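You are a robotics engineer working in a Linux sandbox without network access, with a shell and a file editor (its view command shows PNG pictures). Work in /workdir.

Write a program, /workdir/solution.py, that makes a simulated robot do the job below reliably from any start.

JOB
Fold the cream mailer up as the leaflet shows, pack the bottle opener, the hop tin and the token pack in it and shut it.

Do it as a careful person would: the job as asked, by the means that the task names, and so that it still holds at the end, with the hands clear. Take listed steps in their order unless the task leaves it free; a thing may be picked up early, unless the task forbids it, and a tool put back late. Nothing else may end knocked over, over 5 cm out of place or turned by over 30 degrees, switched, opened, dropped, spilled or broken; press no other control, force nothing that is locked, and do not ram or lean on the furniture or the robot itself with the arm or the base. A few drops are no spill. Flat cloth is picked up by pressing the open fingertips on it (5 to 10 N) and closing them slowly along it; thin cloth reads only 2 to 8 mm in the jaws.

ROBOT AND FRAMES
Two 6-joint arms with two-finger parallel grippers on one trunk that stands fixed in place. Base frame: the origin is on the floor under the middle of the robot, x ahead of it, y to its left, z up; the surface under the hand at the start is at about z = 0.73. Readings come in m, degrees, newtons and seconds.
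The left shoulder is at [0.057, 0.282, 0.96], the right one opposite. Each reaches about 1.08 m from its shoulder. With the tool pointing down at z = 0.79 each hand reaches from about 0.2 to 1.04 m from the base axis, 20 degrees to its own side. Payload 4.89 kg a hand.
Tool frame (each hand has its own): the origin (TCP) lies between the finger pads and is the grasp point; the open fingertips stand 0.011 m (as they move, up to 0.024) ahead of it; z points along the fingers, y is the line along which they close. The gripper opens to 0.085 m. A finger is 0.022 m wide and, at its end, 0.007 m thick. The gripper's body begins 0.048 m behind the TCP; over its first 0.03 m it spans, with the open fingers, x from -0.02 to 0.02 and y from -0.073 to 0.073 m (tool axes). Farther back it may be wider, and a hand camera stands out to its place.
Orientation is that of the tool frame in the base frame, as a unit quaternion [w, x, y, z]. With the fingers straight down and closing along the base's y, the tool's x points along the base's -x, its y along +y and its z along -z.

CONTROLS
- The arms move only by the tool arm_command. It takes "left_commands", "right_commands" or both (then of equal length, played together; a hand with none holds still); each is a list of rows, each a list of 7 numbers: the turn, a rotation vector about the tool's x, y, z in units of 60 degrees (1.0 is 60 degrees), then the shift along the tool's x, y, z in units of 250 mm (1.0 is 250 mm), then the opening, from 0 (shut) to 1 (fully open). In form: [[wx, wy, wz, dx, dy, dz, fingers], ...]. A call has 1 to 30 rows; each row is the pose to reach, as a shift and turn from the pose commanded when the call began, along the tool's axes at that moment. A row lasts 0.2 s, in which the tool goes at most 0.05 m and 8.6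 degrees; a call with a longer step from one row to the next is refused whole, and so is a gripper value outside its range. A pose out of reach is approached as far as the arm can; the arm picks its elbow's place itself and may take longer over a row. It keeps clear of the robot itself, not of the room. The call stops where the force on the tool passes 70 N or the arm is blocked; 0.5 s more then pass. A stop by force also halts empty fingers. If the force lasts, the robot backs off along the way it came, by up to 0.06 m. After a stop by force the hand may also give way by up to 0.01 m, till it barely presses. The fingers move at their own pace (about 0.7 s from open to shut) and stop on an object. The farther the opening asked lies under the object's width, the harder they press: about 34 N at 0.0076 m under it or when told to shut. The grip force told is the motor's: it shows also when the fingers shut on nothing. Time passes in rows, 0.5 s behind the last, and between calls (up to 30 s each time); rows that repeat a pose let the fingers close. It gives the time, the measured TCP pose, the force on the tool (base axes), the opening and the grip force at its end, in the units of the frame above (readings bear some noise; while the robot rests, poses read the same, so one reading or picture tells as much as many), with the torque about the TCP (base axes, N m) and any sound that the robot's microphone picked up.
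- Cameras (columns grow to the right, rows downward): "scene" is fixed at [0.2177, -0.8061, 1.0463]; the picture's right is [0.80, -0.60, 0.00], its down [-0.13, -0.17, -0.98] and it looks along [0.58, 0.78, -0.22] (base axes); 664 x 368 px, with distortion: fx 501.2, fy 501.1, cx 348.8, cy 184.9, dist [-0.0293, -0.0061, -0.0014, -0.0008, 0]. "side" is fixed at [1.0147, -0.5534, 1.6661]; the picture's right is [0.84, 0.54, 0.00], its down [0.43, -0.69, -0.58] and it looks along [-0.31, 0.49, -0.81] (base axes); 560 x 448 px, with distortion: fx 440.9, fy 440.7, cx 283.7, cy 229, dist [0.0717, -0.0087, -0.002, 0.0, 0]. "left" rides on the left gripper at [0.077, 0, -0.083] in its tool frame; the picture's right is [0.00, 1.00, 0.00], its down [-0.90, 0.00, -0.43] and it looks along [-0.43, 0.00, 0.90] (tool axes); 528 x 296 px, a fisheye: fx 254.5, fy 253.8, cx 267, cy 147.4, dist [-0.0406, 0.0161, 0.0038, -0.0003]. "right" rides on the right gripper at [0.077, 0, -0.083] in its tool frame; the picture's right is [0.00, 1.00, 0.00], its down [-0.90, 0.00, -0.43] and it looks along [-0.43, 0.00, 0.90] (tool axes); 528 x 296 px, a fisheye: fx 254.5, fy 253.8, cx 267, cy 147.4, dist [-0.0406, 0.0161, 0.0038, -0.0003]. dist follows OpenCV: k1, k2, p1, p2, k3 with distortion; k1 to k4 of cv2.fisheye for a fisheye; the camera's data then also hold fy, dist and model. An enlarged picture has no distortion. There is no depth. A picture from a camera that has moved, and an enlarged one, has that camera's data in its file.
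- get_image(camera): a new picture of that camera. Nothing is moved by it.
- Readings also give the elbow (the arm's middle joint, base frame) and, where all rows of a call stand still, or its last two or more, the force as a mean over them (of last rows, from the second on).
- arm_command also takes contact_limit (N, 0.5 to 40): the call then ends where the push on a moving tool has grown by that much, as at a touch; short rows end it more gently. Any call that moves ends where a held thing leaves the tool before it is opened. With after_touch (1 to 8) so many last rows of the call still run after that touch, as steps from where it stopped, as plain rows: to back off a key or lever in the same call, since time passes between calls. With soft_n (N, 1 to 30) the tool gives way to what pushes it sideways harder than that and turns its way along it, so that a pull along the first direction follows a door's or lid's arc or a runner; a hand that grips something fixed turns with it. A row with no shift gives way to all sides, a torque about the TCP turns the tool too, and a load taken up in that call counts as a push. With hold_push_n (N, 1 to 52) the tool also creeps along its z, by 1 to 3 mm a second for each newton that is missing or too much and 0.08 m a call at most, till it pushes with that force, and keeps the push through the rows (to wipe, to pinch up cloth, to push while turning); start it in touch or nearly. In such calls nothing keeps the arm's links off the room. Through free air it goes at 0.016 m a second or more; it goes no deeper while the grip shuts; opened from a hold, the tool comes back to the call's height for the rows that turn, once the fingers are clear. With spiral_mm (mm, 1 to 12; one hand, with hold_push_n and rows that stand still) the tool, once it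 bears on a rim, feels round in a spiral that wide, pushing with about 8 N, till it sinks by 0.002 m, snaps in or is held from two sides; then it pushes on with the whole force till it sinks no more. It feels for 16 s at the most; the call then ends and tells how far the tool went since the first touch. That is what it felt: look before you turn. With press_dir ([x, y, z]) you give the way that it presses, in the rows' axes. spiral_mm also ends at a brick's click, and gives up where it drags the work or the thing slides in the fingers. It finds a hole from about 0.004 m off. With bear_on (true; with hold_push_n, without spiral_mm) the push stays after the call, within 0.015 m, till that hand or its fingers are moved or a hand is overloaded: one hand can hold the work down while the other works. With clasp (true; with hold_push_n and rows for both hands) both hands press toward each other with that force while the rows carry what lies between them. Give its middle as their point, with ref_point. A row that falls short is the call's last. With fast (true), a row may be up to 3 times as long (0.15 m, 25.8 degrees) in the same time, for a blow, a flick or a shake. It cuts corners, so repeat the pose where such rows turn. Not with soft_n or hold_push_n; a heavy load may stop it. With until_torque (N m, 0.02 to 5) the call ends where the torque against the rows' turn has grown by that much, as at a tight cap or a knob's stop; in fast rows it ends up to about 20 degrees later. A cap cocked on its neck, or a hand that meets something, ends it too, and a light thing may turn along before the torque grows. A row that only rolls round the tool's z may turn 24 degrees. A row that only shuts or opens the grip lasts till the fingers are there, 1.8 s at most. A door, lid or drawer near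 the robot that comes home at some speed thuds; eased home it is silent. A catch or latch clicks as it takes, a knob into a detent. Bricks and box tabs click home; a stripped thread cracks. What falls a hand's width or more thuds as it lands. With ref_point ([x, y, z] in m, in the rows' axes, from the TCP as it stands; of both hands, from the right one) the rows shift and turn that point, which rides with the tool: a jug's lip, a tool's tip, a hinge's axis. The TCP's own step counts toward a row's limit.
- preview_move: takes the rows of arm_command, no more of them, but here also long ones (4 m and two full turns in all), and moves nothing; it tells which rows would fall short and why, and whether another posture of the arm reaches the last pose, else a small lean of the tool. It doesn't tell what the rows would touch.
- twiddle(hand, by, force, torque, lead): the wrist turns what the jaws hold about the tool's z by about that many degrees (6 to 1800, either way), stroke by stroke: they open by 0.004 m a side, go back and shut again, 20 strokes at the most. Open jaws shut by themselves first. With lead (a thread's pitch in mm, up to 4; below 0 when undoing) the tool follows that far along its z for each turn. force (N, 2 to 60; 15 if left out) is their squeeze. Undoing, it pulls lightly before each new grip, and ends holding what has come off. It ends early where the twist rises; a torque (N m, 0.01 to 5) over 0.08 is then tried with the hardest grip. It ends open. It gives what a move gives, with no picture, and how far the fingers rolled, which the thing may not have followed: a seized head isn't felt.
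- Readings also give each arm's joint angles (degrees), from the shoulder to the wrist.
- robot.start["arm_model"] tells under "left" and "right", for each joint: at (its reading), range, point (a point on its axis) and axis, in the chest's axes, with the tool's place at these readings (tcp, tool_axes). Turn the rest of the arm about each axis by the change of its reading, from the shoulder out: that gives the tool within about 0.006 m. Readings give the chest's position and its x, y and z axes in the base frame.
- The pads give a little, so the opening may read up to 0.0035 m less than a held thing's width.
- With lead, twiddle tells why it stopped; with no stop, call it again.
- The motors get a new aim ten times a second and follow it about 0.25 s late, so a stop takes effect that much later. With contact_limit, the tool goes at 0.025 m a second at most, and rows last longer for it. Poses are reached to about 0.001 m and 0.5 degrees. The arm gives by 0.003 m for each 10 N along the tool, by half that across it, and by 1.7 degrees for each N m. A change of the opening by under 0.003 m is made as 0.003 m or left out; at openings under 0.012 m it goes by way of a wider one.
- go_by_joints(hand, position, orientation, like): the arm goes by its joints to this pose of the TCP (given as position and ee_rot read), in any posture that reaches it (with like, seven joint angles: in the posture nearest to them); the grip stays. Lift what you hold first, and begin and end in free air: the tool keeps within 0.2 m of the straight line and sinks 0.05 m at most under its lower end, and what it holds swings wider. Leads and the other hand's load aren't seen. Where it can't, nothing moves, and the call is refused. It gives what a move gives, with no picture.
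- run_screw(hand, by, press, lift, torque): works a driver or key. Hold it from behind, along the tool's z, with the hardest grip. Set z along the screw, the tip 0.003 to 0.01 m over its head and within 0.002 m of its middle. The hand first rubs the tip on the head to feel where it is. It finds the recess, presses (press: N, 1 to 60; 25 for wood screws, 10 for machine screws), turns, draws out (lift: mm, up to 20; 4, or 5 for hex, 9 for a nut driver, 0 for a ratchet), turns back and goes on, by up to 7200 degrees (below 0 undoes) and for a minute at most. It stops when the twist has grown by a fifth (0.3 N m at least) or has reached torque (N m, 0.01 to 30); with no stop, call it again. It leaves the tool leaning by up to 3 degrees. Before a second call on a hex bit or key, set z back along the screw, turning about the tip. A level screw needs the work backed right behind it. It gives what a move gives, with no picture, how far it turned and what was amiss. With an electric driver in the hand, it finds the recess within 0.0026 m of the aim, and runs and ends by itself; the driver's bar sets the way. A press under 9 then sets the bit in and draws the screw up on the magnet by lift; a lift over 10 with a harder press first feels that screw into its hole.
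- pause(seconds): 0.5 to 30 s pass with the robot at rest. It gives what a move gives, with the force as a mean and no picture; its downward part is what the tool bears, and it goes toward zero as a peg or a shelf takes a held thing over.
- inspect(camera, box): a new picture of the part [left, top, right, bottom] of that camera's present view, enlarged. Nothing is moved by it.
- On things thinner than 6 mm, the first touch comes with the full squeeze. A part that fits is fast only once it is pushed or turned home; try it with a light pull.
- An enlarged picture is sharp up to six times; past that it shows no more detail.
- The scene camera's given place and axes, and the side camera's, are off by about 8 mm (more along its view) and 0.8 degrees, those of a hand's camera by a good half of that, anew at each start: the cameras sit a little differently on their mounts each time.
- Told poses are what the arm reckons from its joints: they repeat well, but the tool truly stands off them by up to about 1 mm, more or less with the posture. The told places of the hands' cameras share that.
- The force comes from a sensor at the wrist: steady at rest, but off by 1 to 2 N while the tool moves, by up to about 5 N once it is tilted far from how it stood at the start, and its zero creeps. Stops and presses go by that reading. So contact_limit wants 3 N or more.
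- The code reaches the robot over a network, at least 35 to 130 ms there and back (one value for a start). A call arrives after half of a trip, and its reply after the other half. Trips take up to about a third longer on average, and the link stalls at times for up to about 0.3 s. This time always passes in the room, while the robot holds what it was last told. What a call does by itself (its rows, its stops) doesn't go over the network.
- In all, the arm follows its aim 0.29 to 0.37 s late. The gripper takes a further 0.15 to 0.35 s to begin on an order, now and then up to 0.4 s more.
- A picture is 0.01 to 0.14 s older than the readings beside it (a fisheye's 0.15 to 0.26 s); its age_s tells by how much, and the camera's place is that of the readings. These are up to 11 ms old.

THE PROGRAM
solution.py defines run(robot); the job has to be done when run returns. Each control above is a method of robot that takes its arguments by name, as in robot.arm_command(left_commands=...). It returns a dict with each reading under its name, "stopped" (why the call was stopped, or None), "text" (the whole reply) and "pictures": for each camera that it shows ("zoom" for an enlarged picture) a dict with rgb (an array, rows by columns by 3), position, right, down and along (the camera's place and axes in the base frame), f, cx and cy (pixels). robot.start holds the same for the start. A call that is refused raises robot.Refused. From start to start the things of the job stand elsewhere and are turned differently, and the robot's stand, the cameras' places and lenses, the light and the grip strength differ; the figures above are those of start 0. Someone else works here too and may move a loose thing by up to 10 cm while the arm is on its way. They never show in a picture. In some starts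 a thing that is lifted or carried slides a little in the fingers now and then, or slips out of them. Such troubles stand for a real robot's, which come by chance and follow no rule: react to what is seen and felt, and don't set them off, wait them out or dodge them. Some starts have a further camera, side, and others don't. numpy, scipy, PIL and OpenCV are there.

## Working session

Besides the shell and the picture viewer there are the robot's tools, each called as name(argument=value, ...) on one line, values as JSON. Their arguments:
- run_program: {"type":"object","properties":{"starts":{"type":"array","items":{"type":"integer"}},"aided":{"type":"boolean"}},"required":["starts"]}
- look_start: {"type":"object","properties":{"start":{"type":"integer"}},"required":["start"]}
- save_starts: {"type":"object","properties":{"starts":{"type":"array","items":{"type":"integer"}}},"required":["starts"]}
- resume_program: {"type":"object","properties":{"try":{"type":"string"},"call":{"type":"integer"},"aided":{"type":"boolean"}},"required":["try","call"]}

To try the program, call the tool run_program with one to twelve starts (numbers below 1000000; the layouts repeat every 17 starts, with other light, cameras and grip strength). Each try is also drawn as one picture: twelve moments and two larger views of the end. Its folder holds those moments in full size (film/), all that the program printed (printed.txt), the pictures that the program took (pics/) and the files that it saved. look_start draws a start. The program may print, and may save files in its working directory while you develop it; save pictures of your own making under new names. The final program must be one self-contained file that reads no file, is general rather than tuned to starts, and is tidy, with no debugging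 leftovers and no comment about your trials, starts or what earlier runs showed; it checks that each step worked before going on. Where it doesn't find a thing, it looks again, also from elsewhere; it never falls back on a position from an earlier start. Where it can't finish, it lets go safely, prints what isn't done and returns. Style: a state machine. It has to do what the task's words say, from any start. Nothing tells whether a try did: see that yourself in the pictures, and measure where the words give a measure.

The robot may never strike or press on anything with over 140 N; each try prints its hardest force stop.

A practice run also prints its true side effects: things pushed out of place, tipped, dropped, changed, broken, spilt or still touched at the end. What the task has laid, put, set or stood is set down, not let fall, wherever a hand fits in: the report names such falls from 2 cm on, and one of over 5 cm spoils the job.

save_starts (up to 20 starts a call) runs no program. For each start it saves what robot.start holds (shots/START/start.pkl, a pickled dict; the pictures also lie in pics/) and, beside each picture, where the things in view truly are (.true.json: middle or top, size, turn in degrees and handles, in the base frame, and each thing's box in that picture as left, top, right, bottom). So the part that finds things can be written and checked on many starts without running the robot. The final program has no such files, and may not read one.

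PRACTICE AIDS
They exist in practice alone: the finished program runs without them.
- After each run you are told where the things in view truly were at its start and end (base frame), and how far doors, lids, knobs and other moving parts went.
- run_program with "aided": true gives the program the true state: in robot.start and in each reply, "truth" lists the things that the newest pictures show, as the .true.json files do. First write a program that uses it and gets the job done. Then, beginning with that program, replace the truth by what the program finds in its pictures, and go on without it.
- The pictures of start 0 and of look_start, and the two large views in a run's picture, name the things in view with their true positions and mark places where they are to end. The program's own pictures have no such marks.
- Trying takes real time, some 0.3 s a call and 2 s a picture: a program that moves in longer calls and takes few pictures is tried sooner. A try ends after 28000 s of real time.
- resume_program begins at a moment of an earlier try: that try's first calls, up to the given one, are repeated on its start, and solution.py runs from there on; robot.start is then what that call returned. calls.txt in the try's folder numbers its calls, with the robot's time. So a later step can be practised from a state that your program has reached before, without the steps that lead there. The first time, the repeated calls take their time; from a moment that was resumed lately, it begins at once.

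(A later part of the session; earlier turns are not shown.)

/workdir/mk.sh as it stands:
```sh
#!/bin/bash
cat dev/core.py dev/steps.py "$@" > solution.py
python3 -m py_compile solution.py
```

```bash
cd /workdir; sed -n 330,640p src/f_job.py
```

```text
            self.go({1: [shifted(middle_hold, z=20), shifted(corner_hold, z=20), shifted(corner_hold, z=3)]})
        else:
            self.go({1: [shifted(corner_hold, -30, 30, 120), shifted(corner_hold, z=3)],
                     -1: [aside(-1), shifted(lid_lifter(seen - 12), y=-150), lid_lifter(seen - 12)]})
        self.rig.bear_down(1, 30)
        self.go({-1: [lid_lifter(a) for a in range(50, 101, 10) if a > seen - 12]
                 + [pushing({'B': a}, 'flap', 268, -66, UNDER_LID) for a in (112, 120, 126)]})
        steep = aim(-10, 15, 90)
        self.go({-1: [pushing({'B': 126}, 'lid', 190, -40, turn(EZ, 25) @ aim(0, 45, 90)),
                      pushing({'B': 126}, 'B', 110, -10, steep)]}, step=30)
        self.go({-1: [pushing({'B': a}, 'B', 110, -10, steep) for a in (134, 140, 145, 150, 154, 158, 160, 160)]})
        self.rig.wait(14)
        self.creased.add('B')
        self.go({-1: [pushing({'B': a}, 'B', 110, -10, steep) for a in (135, 115)] + [tip_at((150, -10, 60), steep)]},
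                step=30)
        self.go({-1: [tip_at((150, -270, 130), steep), aside(-1)], 1: [shifted(corner_hold, -20, 30, 130)]})

    def pinch(self, hand, y):
        """Takes the front wall between the jaws, while the other hand goes to wait beside the box."""
        wide = pinching(hand, self.folds['F'], 42, y)
        self.go({hand: [shifted(wide, z=85), wide], -hand: [aside(-hand)]})
        self.go({hand: [opened(wide, 0)]})
        if not 1.5 < self.rig.gap(hand) < 5:
            raise Setback('the jaws missed the front wall')

    def slide_box(self, hand, place, grip):
        """Slides the pinched box to the place."""
        self.frame = place
        self.folds.update(x=place.x, y=place.y, yaw=place.yaw)
        self.go({hand: [grip]}, step=15, swing=4)

    def hold_box(self, hand, place=None):
        """Holds the box by its front wall at the place, or else at its work place."""
        self.pinch(hand, 45 * hand)
        self.slide_box(hand, place or work_place(self.table, self.frame, self.route[-1]),
                       pinching(hand, 88, 0, 45 * hand))

    def release_box(self, hand):
        self.go({hand: [pinching(hand, 88, 30, 45 * hand)]})
        self.go({hand: [shifted(pinching(hand, 88, 30, 45 * hand), z=85)]})

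    def fold_ears(self, side):
        """Sweeps the ears of one side far into the box; they spring back to a right angle."""
        walls = self.open_ears(side)
        self.expect(**{'e' + wall + SIDE[side]: 84 for wall in walls})
        self.hold_box(-side)
        self.go({side: [shifted(ear_finger(side, 'F', 88, 0, 6), 0, 75 * side, 90)]})
        for wall in walls:
            standing, start, deepest = (88, -20, 146) if wall == 'F' else (self.folds['B'], -58, 152)

            def finger(angle, gap=0):
                return ear_finger(side, wall, standing, angle, gap)

            sweep = (start / 2, 0, 15, 30, 50, 70, 90, 110, 125, 138, deepest, deepest)
            approach = [shifted(finger(0, 6), y=75 * side), shifted(finger(start, 6), y=45 * side), finger(start, 6)]
            self.go({side: approach + [finger(a) for a in sweep]})
            self.rig.wait(3 + 4 * self.attempt)
            self.go({side: [finger(a) for a in (130, 110, 90, 70)] + [shifted(finger(70), y=75 * side)]})
        self.go({side: [aside(side)]})
        self.release_box(-side)

    def roll_side_wall(self, side):
        """Raises a side, rolls its inner wall over the ears and presses the tabs into their slots."""
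        holder, first = -side, not self.latched
        self.expect(**side_folds(side, 90, 85, 95))
        self.hold_box(holder)
        if first:
            self.straighten_back_wall(side)
        low = touching((-10, 226 * side, 2), EZ, aim(0, -45 * side))
        tipped = swung(pinching(holder, 80 if first else 88, 0, 45 * holder), EX, side * (6 if first else 7),
                       (0, holder * (200 if first else 103), 0))
        self.go({side: [shifted(low, 0, 45 * side, 110)]})
        self.go({side: [shifted(low, 0, 35 * side, 60), shifted(low, y=30 * side)], holder: [tipped]}, swing=6)
        self.go({side: [low]}, step=15)
        self.go({holder: [pinching(holder, 89, 0, 45 * holder)], side: [side_lifter(side, 17)]}, step=20, swing=4)
        if self.rig.force(holder)[2] > 12:
            raise Setback('the front wall slid in the jaws')
        self.go({side: [side_lifter(side, a) for a in (25, 35, 45)]
                 + [side_pusher(side, a) for a in (55, 65, 75, 85, 90)]
                 + [side_pusher(side, 90, a) for a in (15, 30)]})
        self.go({side: [side_roller(side, rolled, lean, 60, y) for rolled, lean, y in (
            *[(30, 45, 213)] * 3, (45, 42, 213), (60, 38, 215), (75, 32, 218), (90, 25, 220), (102, 18, 222),
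            (115, 12, 224))]})
        grip = self.squeeze_side(side)
        self.go({side: [shifted(grip, z=-5)] * 2})
        self.go({side: [shifted(opened(grip, 30), z=-5)]})
        top = touching((-10, 97 * side, 67), EZ, aim())
        self.go({side: [shifted(opened(grip, 30), z=70)] + [shifted(top, z=25)] * 5 + [shifted(top, z=2)]})
        for depth in (7, 10):
            self.go({side: [shifted(top, z=-depth)] * 3}, step=4)
            if self.rig.clicks >= 2:
                break
        else:
            raise Setback('the tabs did not click home')
        self.latched.add(side)
        self.rig.clicks, self.touched = 0, []
        self.folds.update(side_folds(side, 90, 85, 95), **{'e' + wall + SIDE[side]: 90 for wall in 'FB'})
        self.go({side: [shifted(top, z=40), aside(side)]})
        self.release_box(holder)

    def squeeze_side(self, side):
        """Shuts the jaws in stages till the inner wall lies flat on the ears; returns that grip."""
        grip = opened(side_roller(side, 180, 0), 0)
        for _ in range(3):
            for rolled in (135, 150, 165, 180):
                self.go({side: [side_roller(side, rolled, 0)] * 2})
                if np.linalg.norm(self.rig.force(side)) > 30:
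                    raise Setback('the inner wall jams')
            self.go({side: [grip]})
            if self.rig.gap(side) < 11.5:
                return grip
            self.go({side: [opened(grip, 36)]})
        raise Setback('the inner wall does not lie flat')

    def straighten_back_wall(self, side):
        """Pushes the lid's wing till the back wall is upright, so that the ears clear the wall's top."""
        def finger(angle):
            return pushing({'B': angle}, 'w' + SIDE[side], 200, 130 * side, aim(-10, -45 * side))

        self.go({side: [shifted(finger(68), y=70 * side)] + [finger(a) for a in (68, 80, 86, 91, 91)]})
        self.go({side: [finger(80), shifted(finger(80), y=60 * side)]})

    # States: packing ----------------------------------------------------------------------------

    def hand_for(self, name):
        return 1 if self.items[name].frame.y > (self.route[-1] if self.folds['F'] < 25 else self.frame).y else -1

    def grip_on(self, name):
        """The roll on the item that keeps the hand's camera nearest to the robot, and that grip."""
        item, packing = self.items[name], PACKING[name]
        if SYMMETRY[name] < 90:
            item.state['yaw'] = 0.0
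        roll = min(packing.rolls, key=lambda roll: abs(wrap(roll - item.frame.yaw)))
        return roll, item.frame(packing.grip(roll))

    def spot(self, hand, name):
        """Looks at an item from close above; tells how far it lies from where it was thought to."""
        above = shifted(opened(self.grip_on(name)[1], 0), z=135)
        known = self.items.pop(name).frame.origin[:2]
        for shift in ((0, 0, 0), (0, 70 * hand, 20), (-60, 40 * hand, 40)):
            views = self.views_from({hand: shifted(above, *shift)})
            item = find_item(name, views, Grid(known - 160, known + 160, 3.0))
            if item:
                self.items[name] = item
                return np.linalg.norm(item.frame.origin[:2] - known)
        raise Setback('it is no longer there')

    def pick_up(self, hand, name):
        """Shuts the jaws on an item on the table; returns the grip."""
        width = PACKING[name].width
        if self.folds['B'] > 25:
            self.go({hand: [aside(hand)], -hand: [aside(-hand)]})
        if self.spot(hand, name) > 15:
            self.spot(hand, name)
        if self.crowded(name):
            raise Setback('it lies too close to the box')
        grip = within_reach(hand, opened(self.grip_on(name)[1], min(85, width + 28)), 30)
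        self.rig.move({hand: [within_reach(hand, shifted(grip, z=100))] * 3 + [shifted(grip, z=22)]})
        if self.rig.move({hand: [grip]}, contact_limit=6):
            raise Setback('a finger came down on something')
        grip = opened(grip, width - 8)
        self.rig.move({hand: [grip]})
        if abs(self.rig.gap(hand) - width) > 4.5:
            raise Setback('the jaws missed it')
        self.rig.load = hand
        return grip

    def set_down(self, hand, grip, clearance):
        """Lowers what the hand holds till it touches, opens the jaws by the clearance and lifts them."""
        rig = self.rig
        if rig.gap(hand) < grip[2] + 3:
            raise Setback('it slipped out of the jaws')
        rig.move({hand: [shifted(grip, z=-1)]}, contact_limit=5)
        log('   set down %.1f' % (rig.position(hand)[2] - grip[0][2]))  # dev
        free = opened(rig.aims[hand], min(85, grip[2] + 8 + clearance))
        rig.load = None
        rig.move({hand: [free]})
        rig.move({hand: [shifted(free, *(-100 * free[1][:, 2]))]})

    def make_room(self, name):
        """Slides the box away from an item that lies too close to it."""
        holder = -self.hand_for(name)
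        others = [item.frame.origin for other, item in self.items.items() if other != name]
        self.hold_box(holder, roomy_place(self.frame, self.grip_on(name)[1][0], others))
        self.release_box(holder)

    def pack(self, name):
        """Carries an item in front of the upright lid and sets it down in the box."""
        hand, packing = self.hand_for(name), PACKING[name]
        grip = self.pick_up(hand, name)
        roll = self.grip_on(name)[0] - packing.heading if name == 'bottle opener' else 0
        (x, y), rot = packing.spot, aim(*packing.lean, wrap(roll))
        down = opened(tip_at((x, y, CARD + 4 + packing.width / 2 * abs(rot[2, 1])), rot, packing.width), grip[2])
        beside = shifted(down, -45 - x, 270 * hand - y, 82)
        over = shifted(down, -25 * abs(rot[0, 1]), 0, 82)
        del self.items[name]
        self.underway[name] = hand
        self.rig.move({hand: [shifted(grip, z=28)]})
        self.go({hand: [(beside[0], DOWN, grip[2]), beside, over, shifted(down, z=75), shifted(down, z=24)]}, step=35)
        self.set_down(hand, self.frame(down), 6)
        self.go({hand: [shifted(aside(hand), y=-100 * hand)]})

    def push_needed(self, name):
        """How far the item packed last is still to be pushed to leave room for the next."""
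        if list(self.packed)[-1] != name or self.tries[self.push_home, name] >= 2:
            return 0
        x, y, _ = self.frame.local(self.packed[name].frame.origin)
        distance = {'bottle opener': 37 - x, 'hop tin': 58 - y}.get(name, 0)
        return distance if distance > 3.5 else 0

    def push_home(self, name):
        """Pushes the opener back toward the lid, or the tin toward the left wall."""
        item, distance = self.packed[name], self.push_needed(name)
        x, y, _ = self.frame.local(item.frame.origin)
        if name == 'bottle opener':
            if x < -10 or abs(y) > 20:
                return self.tip_box(np.array([distance, -y, 0]))
            way = EX
            start, end = (tip_at((x - 26.5 + travel, y - 10, CARD + 5), turn(EZ, -5.7) @ aim(lean), 62)
                          for travel, lean in ((-7, 0), (distance, 8)))
        else:
            way = EY
            start, end = (touching((x, y - 27 + travel, CARD + 4), -EY, aim(), 4.5) for travel in (-6, distance))
        self.go({1: [shifted(start, -15, 0, 110), shifted(start, z=90), shifted(start, z=22)], -1: [aside(-1)]})
        if self.go({1: [start]}, contact_limit=6):
            raise Setback('a finger came down on something')
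        self.go({1: [end, end]}, step=8)
        self.go({1: [shifted(end, *(-5 * way)), shifted(end, *(-5 * way - 110 * end[1][:, 2]))]})

    def tip_box(self, way):
        """Tips the box so that an item that has slipped in out of the fingers' reach slides that way."""
        axis = np.cross(EZ, way) / np.linalg.norm(way)
        corner = np.sign(way) * (63, 105, 0)
        self.hold_box(1)
        self.go({1: [swung(pinching(1, 88, 0, 45), axis, angle, corner)
                     for angle in (10, 20, *[32] * 6, 20, 10, 0)]}, step=10, swing=3)
        self.release_box(1)

    # States: shutting ---------------------------------------------------------------------------

    def crease_flap(self):
        standing = self.folds['B']
        self.folds['flap'] = 38
        self.hold_box(-1)
        wide = flap_grip(standing, 0, 45)
        self.go({1: [shifted(wide, 0, 90, 25), shifted(wide, 0, 70, 25), wide]})
        self.go({1: [flap_grip(standing, 0, 0)]})
        if not 1.5 < self.rig.gap(1) < 5:
            raise Setback('the jaws missed the flap')
        self.go({1: [flap_grip(standing, a, 0) for a in (*np.linspace(8, 85, 11), *np.linspace(77, 47, 5))]})
        self.creased.add('flap')
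        self.go({1: [flap_grip(standing, 47, 20)]})
        self.go({1: [shifted(flap_grip(standing, 47, 20), 0, 130, 10), aside(1)]})
        self.release_box(-1)

    def crease_wing(self, side):
        """Squeezes a wing almost flat onto the lid; it springs back to a little over a right angle."""
        self.expect(**{'w' + SIDE[side]: 92})
        behind = wing_grip(side, 0, 48, 80, opening=60, gap=15)
        sweep = [wing_grip(side, angle, out, standing, lid, 60) for angle, out, standing, lid in (
            (0, 48, 85, 0), (12, 48, 91, 3), (28, 48, 92, 4), (45, 48, 92, 4), (60, 47, 92, 3), (75, 46, 91, 2),
            (90, 44, 89, 0), (105, 42, 87, 0), (120, 39, 86, 0), (132, 36, 86, 0))]
        self.hold_box(-side)
        self.go({side: [shifted(behind, -60, 80 * side, 30), shifted(behind, 0, 45 * side, 15), behind] + sweep})
        self.go({side: [wing_grip(side, a, 34, 86) for a in (142, 142, 152, 152, 163, 163)]})
        self.rig.wait(2 + 5 * self.attempt)
        self.go({side: sweep[-1:] * 3 + sweep[-2:4:-1] + [shifted(sweep[5], 0, 80 * side, 20), aside(side)]})
        self.release_box(-side)

    def shut_lid(self):
        """Brings the lid down with the flap tucked under it, the other hand backing the box, and presses it shut."""
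        seen = self.folds['lid']
        self.expect(lid=91)
        backing = pushing({'B': 90}, 'B', 110, 75, aim(-14, -58), -1.5)
        over = astride_lid(0, 42, -10, 40, 75)
        self.go({1: [aside(1), shifted(backing, 25, 170, 60), shifted(backing, 20, 0, 5)],
                 -1: [shifted(over, -20, -200, 50)]})
        self.go({1: [backing] * 2}, step=10)
        if seen < 75:
            self.go({-1: [shifted(over, z=35), over]})
            self.go({-1: [astride_lid(*stage, 75) for stage in (
                (4, 55, -10, 40), (12, 66, -10, 42), (22, 74, -8, 44), (32, 82, -4, 45), (32, 82, -4, 45))]}, step=7)
            if self.rig.gap(-1) > 78.5:
                raise Setback('the flap slipped between the jaws')
            for stage in ((42, 90, 2, 44), (48, 100, 10, 41), (53, 110, 17, 39), (58, 118, 22, 37),
                          (63, 116, 24, 37), (68, 112, 25, 37)):
                self.go({-1: [astride_lid(*stage)] * 2}, step=15)
                self.check_lid_yields()
            self.go({-1: [on_lid(69, 20)] * 2})
            for lid, lean in ((74, 15), (80, 10), (85, 5), (89, 3)):
                self.go({-1: [on_lid(lid, lean)]}, step=8)
                self.check_lid_yields()
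            self.go({-1: [shifted(on_lid(89, 3), z=40)]})
        self.folds['flap'] = 89
        presses = [pushing({'B': 90, 'lid': a}, 'lid', 228, 0, aim(10)) for a in (70, 78, 84, 88, 90, 92, 92)]
        self.go({-1: [shifted(presses[0], z=10)] * 3 + presses})
        self.rig.wait(3)
        self.lid_seated = self.rig.force(-1)[2] < 15
        self.go({-1: [shifted(presses[-1], z=100)],
                 1: [shifted(backing, 20, 0, 10), shifted(backing, 20, 170, 100), aside(1)]})

    def check_lid_yields(self):
        if np.linalg.norm(self.rig.force(-1)) > 18:
            raise Setback('the lid meets something')


def run(robot):
    Job(robot).run()
```

```bash
cd /workdir; cat src/b_vis.py; cat dev/hooks.py
```

```text
# ---------------------------------------------------------------------------------------------
# Pictures
# ---------------------------------------------------------------------------------------------

OWN_FINGERS = np.array([(-25, 14), (25, 14), (42, 36), (50, 80), (92, 72), (215, 160),
                        (-215, 160), (-92, 72), (-50, 80), (-42, 36)])


def sample(image, pixels):
    flat = pixels.reshape(-1, 2).astype(np.float32)
    padded = np.resize(flat, (len(flat) // 512 + 1, 512, 2))
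    values = cv2.remap(image, padded, None, cv2.INTER_LINEAR, borderMode=cv2.BORDER_CONSTANT)
    return values.reshape(-1, *image.shape[2:])[:len(flat)].reshape(*pixels.shape[:-1], *image.shape[2:])


class Camera:
    """What is learnt about a hand's camera: how it sits off its told place, and how it shows the table."""

    def __init__(self):
        self.mount = np.zeros(6)
        self.table = None


class View:
    """A picture of a hand's camera, taken with the fingers shut."""

    def __init__(self, picture, camera):
        self.lens, self.camera, self.mount = picture, camera, camera.mount
        self.told_origin = np.array(picture['position']) * 1000
        self.told_axes = np.array([picture['right'], picture['down'], picture['along']])
        self.colour = np.log(cv2.GaussianBlur(picture['rgb'].astype(np.float32), (0, 0), 0.6) + 10)
        height, width = self.colour.shape[:2]
        centre = np.array([picture['cx'], picture['cy']])
        self.clear = np.zeros((height, width), np.float32)
        cv2.circle(self.clear, tuple(map(int, centre)), int(picture['f']), 1, -1)
        cv2.fillPoly(self.clear, [(OWN_FINGERS * picture['f'] / 254.5 + centre).astype(np.int32)], 0)
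        self.clear[:2] = self.clear[-2:] = 0
        gx, gy = (cv2.Sobel(self.colour, cv2.CV_32F, *order) / 8 for order in ((1, 0), (0, 1)))
        tensor = np.dstack([(gx * gx).mean(2), (gx * gy).mean(2), (gy * gy).mean(2)]) * self.clear[..., None]
        self.tensors = {blur: cv2.GaussianBlur(tensor, (0, 0), blur) if blur else tensor for blur in (0, 1.5, 3)}

    @property
    def origin(self):
        return self.told_origin + self.mount[:3] @ self.told_axes

    def project(self, points):
        seen = (points - self.origin) @ (turn(self.mount[3:], 1) @ self.told_axes).T
        off_axis = np.hypot(seen[..., 0], seen[..., 1]) + 1e-9
        angle = np.arctan2(off_axis, seen[..., 2])
        radius = angle * np.polyval([*self.lens['dist'][3::-1], 1], np.minimum(angle, 1.3) ** 2)
        scale = (radius / off_axis)[..., None] * (self.lens['f'], self.lens['fy'])
        return seen[..., :2] * scale + (self.lens['cx'], self.lens['cy'])

    def project_edges(self, points, along):
        """The pixels of edge points, and the unit normals of the edges there."""
        pixels = self.project(points)
        step = self.project(points + along) - pixels
        return pixels, step[..., ::-1] * (1, -1) / (np.linalg.norm(step, axis=-1, keepdims=True) + 1e-9)

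    def contrast(self, pixels, normals, blur=0):
        """How much more the colour changes across the normals than along the edge."""
        xx, xy, yy = np.moveaxis(sample(self.tensors[blur], pixels), -1, 0)
        across = xx * normals[..., 0] ** 2 + 2 * xy * normals[..., 0] * normals[..., 1] + yy * normals[..., 1] ** 2
        return np.sqrt(np.maximum(across - 1.5 * (xx + yy - across), 0))

    def colours(self, points):
        """The log colours at the points, and whether they are in clear view."""
        pixels = self.project(points)
        return sample(self.colour, pixels), sample(self.clear, pixels) > 0.99

    def learn_table_colour(self):
        """Takes the warmer half of what lies in the middle of the reach for the table."""
        x, y = np.meshgrid(np.arange(560, 900, 10.0), np.arange(-450, 560, 10.0))
        colours, clear = self.colours(np.dstack([x, y, np.full_like(x, TABLE)]))
        colours = colours[clear]
        warmth = colours[:, 0] - colours[:, 2]
        self.camera.table = np.median(colours[warmth > np.percentile(warmth, 45)], 0)


class Shape:
    """A model of slabs with its place (x, y, yaw, z) and fold angles, to be matched with views."""

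    def __init__(self, model, state):
        self.model, self.state = model, dict(state)

    @property
    def frame(self):
        return Frame(self.state['x'], self.state['y'], self.state['yaw'], self.state.get('z', 0))

    def rims(self):
        """Points along all slab edges with their directions and outward normals, in the shape's frame."""
        parts = []
        for name, slab in self.model.items():
            rot, shift = placement(self.state, name, self.model)
            middle = slab.rim * (1, 1, 0) + (0, 0, np.mean(slab.z))
            parts.append(np.hstack([slab.rim @ rot.T + shift, slab.along @ rot.T, slab.outward @ rot.T,
                                    (middle + 2.5 * slab.outward) @ rot.T + shift]))
        return np.split(np.vstack(parts), 4, axis=1)

    def hidden(self, points, view):
        """Which of the points, given in the shape's frame, the shape hides from the view."""
        eye = self.frame.local(view.origin)
        hidden = np.zeros(len(points), bool)
        for name, slab in self.model.items():
            rot, shift = placement(self.state, name, self.model)
            start, end = (points - shift) @ rot, (eye - shift) @ rot
            for level in slab.z:
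                part = (level - start[:, 2]) / (end[2] - start[:, 2] + 1e-9)
                hidden |= (part > 1e-4) & (part < 1) & slab.covers(start + part[:, None] * (end - start))
        return hidden

    def showing(self, views, names=None):
        """For each view, the indices of the rim points that should show as edges in it."""
        points, _, outward, beside = self.rims()
        free = np.concatenate([np.full(len(slab.rim), names is None or name in names)
                               for name, slab in self.model.items()])
        for name, slab in self.model.items():
            rot, shift = placement(self.state, name, self.model)
            local = (beside - shift) @ rot
            free &= ~(slab.covers(local, 0.3) & (local[:, 2] > slab.z[0] - 0.3) & (local[:, 2] < slab.z[1] + 0.3))
        free = np.flatnonzero(free)
        chosen = []
        for view in views:
            clear = sample(view.clear, view.project(self.frame.point(points[free]))) > 0.99
            chosen.append(free[clear & ~self.hidden(points[free] + 0.2 * outward[free], view)])
        return chosen

    def edges(self, views, chosen):
        points, along, _, _ = self.rims()
        frame = self.frame
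        return [view.project_edges(frame.point(points[k]), along[k] @ frame.rot.T) for view, k in zip(views, chosen)]

    def support(self, views, names=None, blur=0):
        """From 0 to 1, how well the pictures bear out the edges that should show."""
        values = np.concatenate([view.contrast(*edge, blur)
                                 for view, edge in zip(views, self.edges(views, self.showing(views, names)))])
        return float((values / (values + 0.04)).sum() / (len(values) + 8))

    def search(self, views, reach, swing, step, keep=1):
        """Tries a grid of shifts and turns; returns the best few states."""
        points, along, _, _ = self.rims()
        chosen = [k[::max(1, len(k) // 90)] for k in self.showing(views)]
        line = np.arange(-reach, reach + 0.1, step)
        shifts = np.array([(dx, dy, 0) for dx in line for dy in line])
        yaw_step = np.degrees(step / np.linalg.norm(points[:, :2], axis=1).max()) * 1.2
        found = []
        for dyaw in np.linspace(-swing, swing, 2 * int(np.ceil(swing / yaw_step)) + 1):
            frame = Frame(self.state['x'], self.state['y'], self.state['yaw'] + dyaw, self.state.get('z', 0))
            score = np.zeros(len(shifts))
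            for view, k in zip(views, chosen):
                if len(k):
                    normals = view.project_edges(frame.point(points[k]), along[k] @ frame.rot.T)[1]
                    pixels = view.project(frame.point(points[k]) + shifts[:, None])
                    values = view.contrast(pixels, normals, 3 if step > 5 else 1.5)
                    score += (values / (values + 0.04)).sum(1)
            best = score.argmax()
            found.append((score[best], dict(self.state, x=frame.x + shifts[best, 0], y=frame.y + shifts[best, 1],
                                            yaw=frame.yaw)))
        return [state for _, state in sorted(found, key=lambda pair: -pair[0])[:keep]]

    def scan(self, views, fold, angles, names):
        """Sets a fold to the angle at which the named panels match best; near its old angle, if in doubt."""
        scores = [Shape(self.model, {**self.state, fold: a}).support(views, names, 1.5)
                  + 0.06 * (abs(a - self.state[fold]) < 12) for a in angles]
        self.state[fold] = float(angles[int(np.argmax(scores))])

    def fit(self, views, keys=('x', 'y', 'yaw'), windows=(6, 4, 3, 2), mounts=()):
        """Pulls the edges onto the pictures' by adjusting the keys of the state and any camera mounts."""
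        slots = [(self.state, key) for key in keys] + [(mount, k) for mount in mounts for k in range(6)]
        spreads = np.array([20.0] * len(keys) + [3, 3, 3, 0.5, 0.5, 0.5] * len(mounts))
        for key in keys:
            self.state.setdefault(key, 0.0)
        prior = np.array([holder[key] for holder, key in slots[:len(keys)]] + [0.0] * 6 * len(mounts))
        for window in windows:
            chosen = self.showing(views)
            edges = self.edges(views, chosen)
            steps = np.arange(-window, window + 0.1, 0.25)
            misses, weights = [], []
            for view, (pixels, normals) in zip(views, edges):
                profile = view.contrast(pixels[:, None] + steps[:, None] * normals[:, None], normals[:, None])
                profile = profile * np.exp(-0.5 * (steps / (1.2 * window)) ** 2)
                peak = profile.max(1, keepdims=True)
                near = np.abs(steps - steps[profile.argmax(1)][:, None]) < 1.3
                mass = np.maximum(profile - 0.6 * peak, 0) * near + 1e-9
                misses.append((mass * steps).sum(1) / mass.sum(1))
                weights.append(peak[:, 0] ** 2 / (peak[:, 0] ** 2 + 0.05 ** 2))
            misses, weights = np.concatenate(misses), np.concatenate(weights)
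            slopes = []
            for holder, key in slots:
                holder[key] += 0.05
                slopes.append(np.concatenate([((moved[0] - pixels) * normals).sum(1) / 0.05 for moved, (pixels, normals)
                                              in zip(self.edges(views, chosen), edges)]))
                holder[key] -= 0.05
            slopes = np.array(slopes).T
            drift = np.array([holder[key] for holder, key in slots]) - prior
            change = np.zeros(len(slots))
            for _ in range(5):
                robust = 0.3 * weights / (1 + ((misses - slopes @ change) / (0.3 * window)) ** 2)
                change = np.linalg.solve(slopes.T * robust @ slopes + np.diag(spreads ** -2),
                                         slopes.T * robust @ misses - drift / spreads ** 2)
            for (holder, key), delta in zip(slots, change):
                holder[key] += delta
        return self


class Grid:
    """Square cells over the table, rows along x and columns along y."""

    def __init__(self, low=(250, -800), high=(1150, 850), cell=5.0):
        self.low, self.cell = np.array(low, float), cell
        self.x, self.y = np.meshgrid(*(np.arange(a, b, cell) for a, b in zip(low, high)), indexing='ij')

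    def tints(self, view, height):
        """Red, green and blue against the table's colour at that height, and which cells the view shows."""
        colours, clear = view.colours(np.dstack([self.x, self.y, np.full_like(self.x, TABLE + height)]))
        return np.moveaxis(colours - view.camera.table, -1, 0), clear

    def evidence(self, views, height, measure):
        """A measure of the tints, held between -1 and 1 and averaged over the views."""
        total, count = 0.0, 1e-3
        for view in views:
            tints, clear = self.tints(view, height)
            total, count = total + np.clip(measure(*tints), -1, 1) * clear, count + clear
        return (total / count).astype(np.float32)

    def covered(self, slabs, frames):
        """The cells under the slabs in any of the frames."""
        mask = np.zeros(self.x.shape, np.uint8)
        for frame in frames:
            for slab in slabs:
                corners = (slab.corners @ frame.rot[:2, :2].T + frame.origin[:2] - self.low) / self.cell
                cv2.fillPoly(mask, [np.round(corners[:, ::-1] * 8).astype(np.int32)], 1, shift=3)
        return mask > 0

    def distance(self, mask):
        """From each cell to the nearest cell of the mask."""
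        return cv2.distanceTransform((~mask).astype(np.uint8), cv2.DIST_L2, 5).clip(0, 1e3) * self.cell

    def match(self, evidence, model, yaws, allowed=True):
        """Where and how turned a model has most evidence inside its outline and least around it."""
        size = np.ceil(max(np.hypot(*slab.corners.T).max() for slab in model.values()) / self.cell + 6) * self.cell
        patch = Grid((-size, -size), (size + 1, size + 1), self.cell)
        best = (-np.inf, None)
        for yaw in yaws:
            inside = patch.covered(model.values(), [Frame(0, 0, yaw)])
            around = ~inside & (patch.distance(inside) <= 4 * self.cell)
            scores = sum(weight * cv2.filter2D(evidence, -1, (mask / mask.sum()).astype(np.float32),
                                               borderType=cv2.BORDER_CONSTANT)
                         for mask, weight in ((inside, 0.5), (around, -0.5)))
            scores = np.where(allowed, scores, -1)
            k = np.unravel_index(scores.argmax(), scores.shape)
            if scores[k] > best[0]:
                best = (float(scores[k]), {'x': self.x[k], 'y': self.y[k], 'yaw': float(yaw)})
        return best


def like_table(red, green, blue):
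    return 1 - np.sqrt(((blue - red) / 0.2) ** 2 + ((green - (red + blue) / 2) / 0.08) ** 2
                       + ((red + green + blue) / 2.1) ** 2)


def like_card(red, green, blue):
    return (blue - red) / 0.12 - 1.4


def like_pack(red, green, blue):
    glaring = np.minimum(((red + blue) / 2 - green - 0.06) / 0.05, (red + 0.2) / 0.1)
    return np.maximum((red - green - 0.35) / 0.25, glaring)


def like_tin(red, green, blue):
    return (green - (red + blue) / 2 - 0.25) / 0.15


def like_opener(red, green, blue):
    return np.min([(-green - 0.18) / 0.15, (blue - green) / 0.045 - 1, (0.17 - np.abs(red - green + 0.02)) / 0.05], 0)


LOOKS_LIKE = {'bottle opener': like_opener, 'token pack': like_pack, 'hop tin': like_tin}
SYMMETRY = {'bottle opener': 360, 'token pack': 180, 'hop tin': 18}


def find_blank(views):
    grid = Grid(cell=6.0)
    _, state = grid.match(grid.evidence(views, CARD, like_card), MAILER, range(0, 360, 4))
    blank = Shape(MAILER, state)
    blank.state = blank.search(views, 9, 3, 3)[0]
    return blank.fit(views)


def carried_by(fold):
    """The panel of a fold and all that hang on it."""
    return [fold] + [name for child, slab in MAILER.items() if slab.parent == fold for name in carried_by(child)]


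def track(mailer, views, loose):
    """The mailer as the views show it, from what was last known; the loose folds are sought anew."""
    for reach, swing, step, keep in ((15, 4, 3, 1), (120, 40, 8, 3)):
        states = mailer.search(views, reach, swing, step, keep)
        if keep > 1 and mailer.state['F'] < 25:
            states.append({**mailer.state, **find_blank(views).state})
        found = []
        for state in states:
            shape = Shape(MAILER, state).fit(views, windows=(step + 2, 4))
            for fold in loose:
                angles = range(-30 * fold.startswith('e'), 93 if fold == 'lid' else 121, 3)
                shape.scan(views, fold, angles, carried_by(fold))
                if fold == 'B':
                    shape.fit(views, ['x', 'y', 'yaw', 'B'], (4, 3))
            found.append(shape.fit(views, ['x', 'y', 'yaw', *(fold for fold in loose if fold != 'lid')], (4, 3, 2)))
        best = max(found, key=lambda shape: shape.support(views))
        if best.support(views) > 0.4:
            return best
    raise Setback('the mailer is not where it was')


def find_item(name, views, grid, allowed=True, floor=0.0, heading=None):
    """The item's shape, or None where the allowed cells do not show it. A heading tells its likely way round."""
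    model = ITEMS[name]
    body = {key: slab for key, slab in model.items() if key != 'head'}
    evidence = grid.evidence(views, floor + 16, LOOKS_LIKE[name])
    keys = ('x', 'y') if name == 'hop tin' else ('x', 'y', 'yaw')

    def merit(shape):
        likely = heading is not None and abs(wrap(shape.frame.yaw - heading)) < 90
        return shape.support(views, list(body)) + shape.support(views, ['head']) + 0.4 * likely

    for _ in range(3):
        score, state = grid.match(evidence, body, range(0, SYMMETRY[name], 10), allowed)
        if score < 0.28:
            return None
        guesses = [Shape(model, dict(state, z=floor))]
        if 'head' in model:
            x, y, _ = guesses[0].frame.point((-43, 0, 0))
            guesses.append(Shape(model, dict(x=x, y=y, z=floor, yaw=state['yaw'] + 180)))
        shape = max((Shape(model, start).fit(views, keys, (4, 3, 2)) for guess in guesses
                     for start in guess.search(views, 9, 10 * ('yaw' in keys), 2, 7)), key=merit)
        shape.score = score, [round(shape.support(views, list(body)), 2)]  # dev
        if shape.support(views, list(body)) > 0.42:
            return shape
        allowed = allowed & (np.hypot(grid.x - state['x'], grid.y - state['y']) > 70)
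    return None


class Table:
    """The table as the views show it: its near edge, its top, and what stands on it beside the job's things."""

    def __init__(self, views, blank):
        self.grid = grid = Grid()
        card = grid.distance(grid.covered(MAILER.values(), [blank.frame])) < 15
        xs, ys = grid.x[:, 0], grid.y[0]
        layers = [(view, like_table(*tints), clear) for view in views for tints, clear in [grid.tints(view, 0)]]
        rises = np.zeros(len(xs))
        for view, likeness, clear in layers:
            seen = clear & ~card & (np.abs(grid.y - blank.frame.y) < 450) & (grid.x < view.origin[0] + 10)
            values = np.clip(likeness, -0.5, 0.7)
            for k in (1, 2, 3, 4, 5):
                rises[5:-5] += ((np.roll(values, -k, 0) - np.roll(values, k, 0))
                                * np.roll(seen, -k, 0) * np.roll(seen, k, 0)).sum(1)[5:-5]
        self.edge = float(xs[np.where(xs < blank.frame.x, rises, 0).argmax()])
        rows = (grid.x > self.edge + 20) & (grid.x < self.edge + 350)
        bare = np.where(card, 1, grid.evidence(views, 0, like_table))[rows[:, 0]]
        gaps = ys[np.percentile(bare, 60, axis=0) < 0.47]
        self.profile = np.percentile(bare, 60, axis=0)  # dev
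        self.right = max(gaps[gaps < blank.frame.y - 200], default=ys[0])
        self.left = min(gaps[gaps > blank.frame.y + 200], default=ys[-1])
        self.top = (grid.x > self.edge) & (grid.x < self.edge + 600) & (grid.y > self.right) & (grid.y < self.left)
        strange = np.all([(likeness < -0.4) | ~clear for _, likeness, clear in layers], 0)
        strange &= ~card & (grid.distance(~self.top) > 20)
        _, labels, stats, _ = cv2.connectedComponentsWithStats(strange.astype(np.uint8))
        large = strange & (stats[labels, cv2.CC_STAT_AREA] * grid.cell ** 2 > 7000)
        self.obstacles = grid.distance(grid.distance(large) > 50) > 50


# ======================= dev hooks
import os, sys, time, pickle, builtins, traceback
np.set_printoptions(precision=1, suppress=True, linewidth=200)
_LOG = sys.stdout if os.path.exists('mk.sh') else open('log.txt', 'w')
def log(*a): builtins.print(*a, file=_LOG, flush=True)
def print(*a): log('## ', *a); builtins.print(*a) if _LOG is not sys.stdout else None
TN = {'front wall': 'F', 'back wall': 'B', 'lid': 'lid', 'tuck flap': 'flap'}
for _s, _k in (('left', 'L'), ('right', 'R')):
    TN.update({_s + ' front ear': 'eF' + _k, _s + ' back ear': 'eB' + _k, _s + ' outer wall': 'o' + _k, _s + ' wall top': 't' + _k, _s + ' inner wall': 'i' + _k, _s + ' lid wing': 'w' + _k})
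class DEV: T = {}; n = 0; old = {}; looks = 0; trust = True; stop = None; job = None
def take(r):
    for t in r.get('truth', []): DEV.T[t['name'].replace('cream mailer ', '')] = dict(t, n=DEV.n)
def angles(): return {v: DEV.T[k]['now'] for k, v in TN.items() if k in DEV.T}
def true_state():
    if 'cream mailer' not in DEV.T: return None
    t = DEV.T['cream mailer']; c = np.array(t['centre']) * 1000
    return dict(angles(), x=c[0] + .5, y=c[1] + .5, yaw=wrap(t['yaw'] + 90))
_call = Rig.call
def call(self, control, **a):
    DEV.n += 1; r = _call(self, control, **a); take(r)
    if control == 'get_image': return r
    f = sys._getframe(1)
    while f.f_code.co_name in ('move', 'go', 'wait', 'bear_down', 'views_from', '<listcomp>', '<dictcomp>'): f = f.f_back
    A = angles(); ch = ' '.join('%s=%.0f' % (k, v) for k, v in A.items() if abs(v - DEV.old.get(k, 0)) >= 1.5)
    DEV.old = {k: (v if abs(v - DEV.old.get(k, 0)) >= 1.5 else DEV.old.get(k, 0)) for k, v in A.items()}
    t = DEV.T.get('cream mailer'); box = '%d,%d,%d,%d t%d' % (*np.array(t['centre']) * 1000 - (0, 0, 730), wrap(t['yaw'] + 90), t['tilt']) if t else ''
    extra = ' '.join(str(r[k])[:130] for k in r if k != 'text' and r[k] and ('reach' in k or k in ('heard', 'stopped'))) if True else ''
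    log('%d t%.0f %s:%d | %s | %s | L%d,%d,%d R%d,%d,%d o%.1f/%.1f %s' % (DEV.n, r['clock'], f.f_code.co_name, f.f_lineno, ch, box, *self.force(1), *self.force(-1), self.gap(1), self.gap(-1), extra))
    return r
Rig.call = call
def dump(tag, views, **more):
    DEV.looks += 1
    pickle.dump(dict(more, n=DEV.n, T=dict(DEV.T), truth=true_state(), views=[(v.lens, v.mount.copy(), v.camera.table) for v in views]), open('v%03d_%s.pkl' % (DEV.n, tag), 'wb'))
_track = track
def track(mailer, views, touched, *rest):
    dump('track', views, prior=dict(mailer.state), touched=list(touched)); tr = true_state(); t0 = time.process_time()
    try: sh = _track(mailer, views, touched, *rest)
    except Setback:
        log('TRACK FAILED')
        if not (tr and DEV.trust): raise
        return Shape(MAILER, {**mailer.state, **tr})
    txt = 'TRACK %.2f (%.1fs) ' % (sh.support(views), time.process_time() - t0)
    if not tr: log(txt, ' '.join('%s=%.1f' % kv for kv in sh.state.items() if abs(kv[1]) > .5)); return sh
    e = {k: wrap(sh.state[k] - v) if k not in 'xy' else sh.state[k] - v for k, v in tr.items()}
    log(txt, 'err %.1f %.1f %.1f' % (e['x'], e['y'], e['yaw']), ' '.join('%s=%.0f%+.0f' % (k, tr[k], v) for k, v in e.items() if k in MAILER and (abs(v) > 5 or k in touched)))
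    if DEV.trust:
        bad = [k for k, v in e.items() if abs(v) > (4 if k in MAILER else 3 if k != 'yaw' else 2)]
        if bad: log('   OVERRIDE', bad); sh.state.update({k: tr[k] for k in bad})
    return sh
_find_item = find_item
def find_item(name, views, grid, allowed=True, floor=0.0, heading=None):
    it = _find_item(name, views, grid, allowed, floor, heading); t = DEV.T.get(name)
    if grid.cell < 4: dump('item_' + name.split()[-1], views, name=name, grid=(grid.low, grid.cell, grid.x.shape), allowed=allowed, floor=floor)
    if it is None:
        if grid.cell < 4 or len(views) > 2: log('   item', name, 'None')
    elif t:
        e = np.array([it.state['x'] - t['centre'][0] * 1000 - .5, it.state['y'] - t['centre'][1] * 1000 - .5, wrap(it.state['yaw'] - t['yaw'], SYMMETRY[name]) * (name != 'hop tin')])
        if grid.cell < 4 or len(views) > 2 or np.abs(e).max() > 5: log('   item', name, 'err', e, '%.2f' % it.score[0], it.score[1], DEV.job.frame.local(np.array(t['centre']) * 1000) if floor else '', 'yaw %d tilt %d' % (wrap(t['yaw'] - DEV.job.frame.yaw), t['tilt']) if floor else '')
    else: log('   item', name, '%.0f %.0f %.0f' % (it.state['x'], it.state['y'], it.state['yaw']), '%.2f' % it.score[0], it.score[1], DEV.job.frame.local(it.frame.origin) if floor else '')
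    return it
_Table = Table
def Table(views, blank):
    dump('survey', views, prior=dict(blank.state)); t = _Table(views, blank)
    log('TABLE', t.edge, t.right, t.left, 'mounts', views[0].mount, views[1].mount, 'support %.2f' % blank.support(views)); return t
class Stop(Exception): pass
_next = Job.next_state
def next_state(self):
    keep = {k: v for k, v in vars(self).items() if k not in ('rig', 'tries', 'table', 'mailer', 'items', 'packed', 'route', 'frame')}; keep['goal'] = self.route and (self.route[-1].x, self.route[-1].y, 0)
    if self.mailer: pickle.dump(dict(keep=keep, table=vars(self.table) | {'grid': None}, mailer=self.mailer.state, items={k: v.state for k, v in self.items.items()}, packed={k: v.state for k, v in self.packed.items()}, cams={h: vars(c) for h, c in self.rig.cameras.items()}, aims=self.rig.aims), open('s%03d.pkl' % DEV.n, 'wb'))
    step = _next(self); name = step[0].__name__ if step[0] else None
    log('=== %d %s %s' % (DEV.n, name, step[1:]))
    if name is not None and name == DEV.stop: raise Stop
    return step
Job.next_state = next_state
def restore(job, d):
    vars(job).update(d['keep']); job.table = _Table.__new__(_Table); vars(job.table).update(d['table']); job.table.grid = Grid()
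    job.route = d['keep'].get('goal') and [Frame(*d['keep']['goal'])]
    job.mailer = Shape(MAILER, d['mailer']); job.frame = job.mailer.frame
    job.items = {k: Shape(ITEMS[k], v) for k, v in d['items'].items()}; job.packed = {k: Shape(ITEMS[k], v) for k, v in d['packed'].items()}
    for h, c in d['cams'].items(): vars(job.rig.cameras[h]).update(c)
    job.rig.aims = d['aims']; job.rig.adrift = set()
SAVED = None
def run(robot):
    take(robot.start); job = DEV.job = Job(robot)
    if SAVED:
        import base64, zlib; DEV.n = SAVED[0]; restore(job, pickle.loads(zlib.decompress(base64.b64decode(SAVED[1]))))
    try: job.run()
    except Stop: pass
    except Exception: log(traceback.format_exc()); raise
    log('END', ' '.join('%s=%.0f' % kv for kv in angles().items()))
```

```bash
cd /workdir; ls runs | tail -20; ls runs/062_509 | head; sed -n 265,300p runs/062_509/calls.txt | cut -c1-220; tail -c 900 solution.py
```

```text
060_start483
060_start484
060_start485
061_start482
062_start493
062_start494
062_start495
062_start496
062_start497
062_start503
062_start504
062_start505
062_start506
062_start507
062_start508
062_start509
063_start497
063_start507
063_start509
064_start509
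e64, zlib; DEV.n = SAVED[0]; restore(job, pickle.loads(zlib.decompress(base64.b64decode(SAVED[1]))))
    try: job.run()
    except Stop: pass
    except Exception: log(traceback.format_exc()); raise
    log('END', ' '.join('%s=%.0f' % kv for kv in angles().items()))
DEV.trust=False

def run(robot):
    take(robot.start); s = robot.start
    builtins.print({k: s[k] for k in s if k.endswith(('force', 'opening', 'position')) or k in ('stopped', 'clock')})
    r = robot.get_image(camera='left'); take(r); r = robot.get_image(camera='right'); take(r); r = robot.get_image(camera='scene'); take(r)
    try: r = robot.get_image(camera='side'); take(r)
    except Exception: pass
    builtins.print(' '.join('%s=%.1f' % kv for kv in true_state().items()), DEV.T['cream mailer']['tilt'])
    for n in ITEMS:
        if n in DEV.T: builtins.print(n, DEV.T[n]['centre'], DEV.T[n]['yaw'], DEV.T[n]['tilt'])ls: cannot access 'runs/062_509': No such file or directory
sed: can't read runs/062_509/calls.txt: No such file or directory
```

```bash
cd /workdir; ls runs/062_start509 runs/064_start509; sed -n 268,296p runs/062_start509/calls.txt | cut -c1-260; cat runs/064_start509/printed.txt
```

```text
runs/062_start509:
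calls.txt
film
film.png
pics
printed.txt
solution.py

runs/064_start509:
calls.txt
film
film.png
log.txt
pics
printed.txt
solution.py
268 507.6 s arm_command
269 511.0 s arm_command
270 511.1 s get_image
271 511.2 s get_image
272 517.9 s arm_command
273 519.3 s arm_command
274 521.4 s arm_command
275 525.6 s arm_command
276 526.9 s arm_command
277 528.6 s arm_command
278 529.7 s arm_command
279 530.8 s arm_command
280 531.9 s arm_command
281 533.6 s arm_command
282 534.7 s arm_command
283 535.7 s arm_command
284 536.6 s arm_command
285 537.4 s arm_command
286 538.3 s arm_command
287 539.2 s arm_command
288 540.1 s arm_command
289 544.9 s arm_command
290 548.5 s pause
291 552.4 s arm_command
292 554.2 s arm_command
293 554.3 s get_image
294 554.4 s get_image
295 561.2 s arm_command
296 563.5 s arm_command
{'stopped': None, 'clock': 528.6, 'left_position': [0.6901, 0.0905, 0.7928], 'left_contact_force': [3.8, -0.1, -0.4], 'left_opening': 0.0, 'left_grasp_force': 23.1, 'right_position': [0.5837, 0.0469, 0.8635], 'right_contact_force': [-3.2, -0.1, 3.7], 'right_opening': 0.0544, 'right_grasp_force': 2.5, 'chest position': [0.0001, 0.0, 0.96]}
F=89.3 B=91.2 lid=51.4 flap=95.6 eFL=89.5 eBL=89.6 oL=89.6 tL=83.5 iL=95.8 wL=91.4 tR=85.7 iR=93.7 wR=92.0 x=614.5 y=-2.5 yaw=1.0 0
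bottle opener [0.65, -0.002, 0.742] -90.0 0
hop tin [0.592, 0.055, 0.742] -115.0 0
token pack [0.596, -0.03, 0.742] 91.0 0
```

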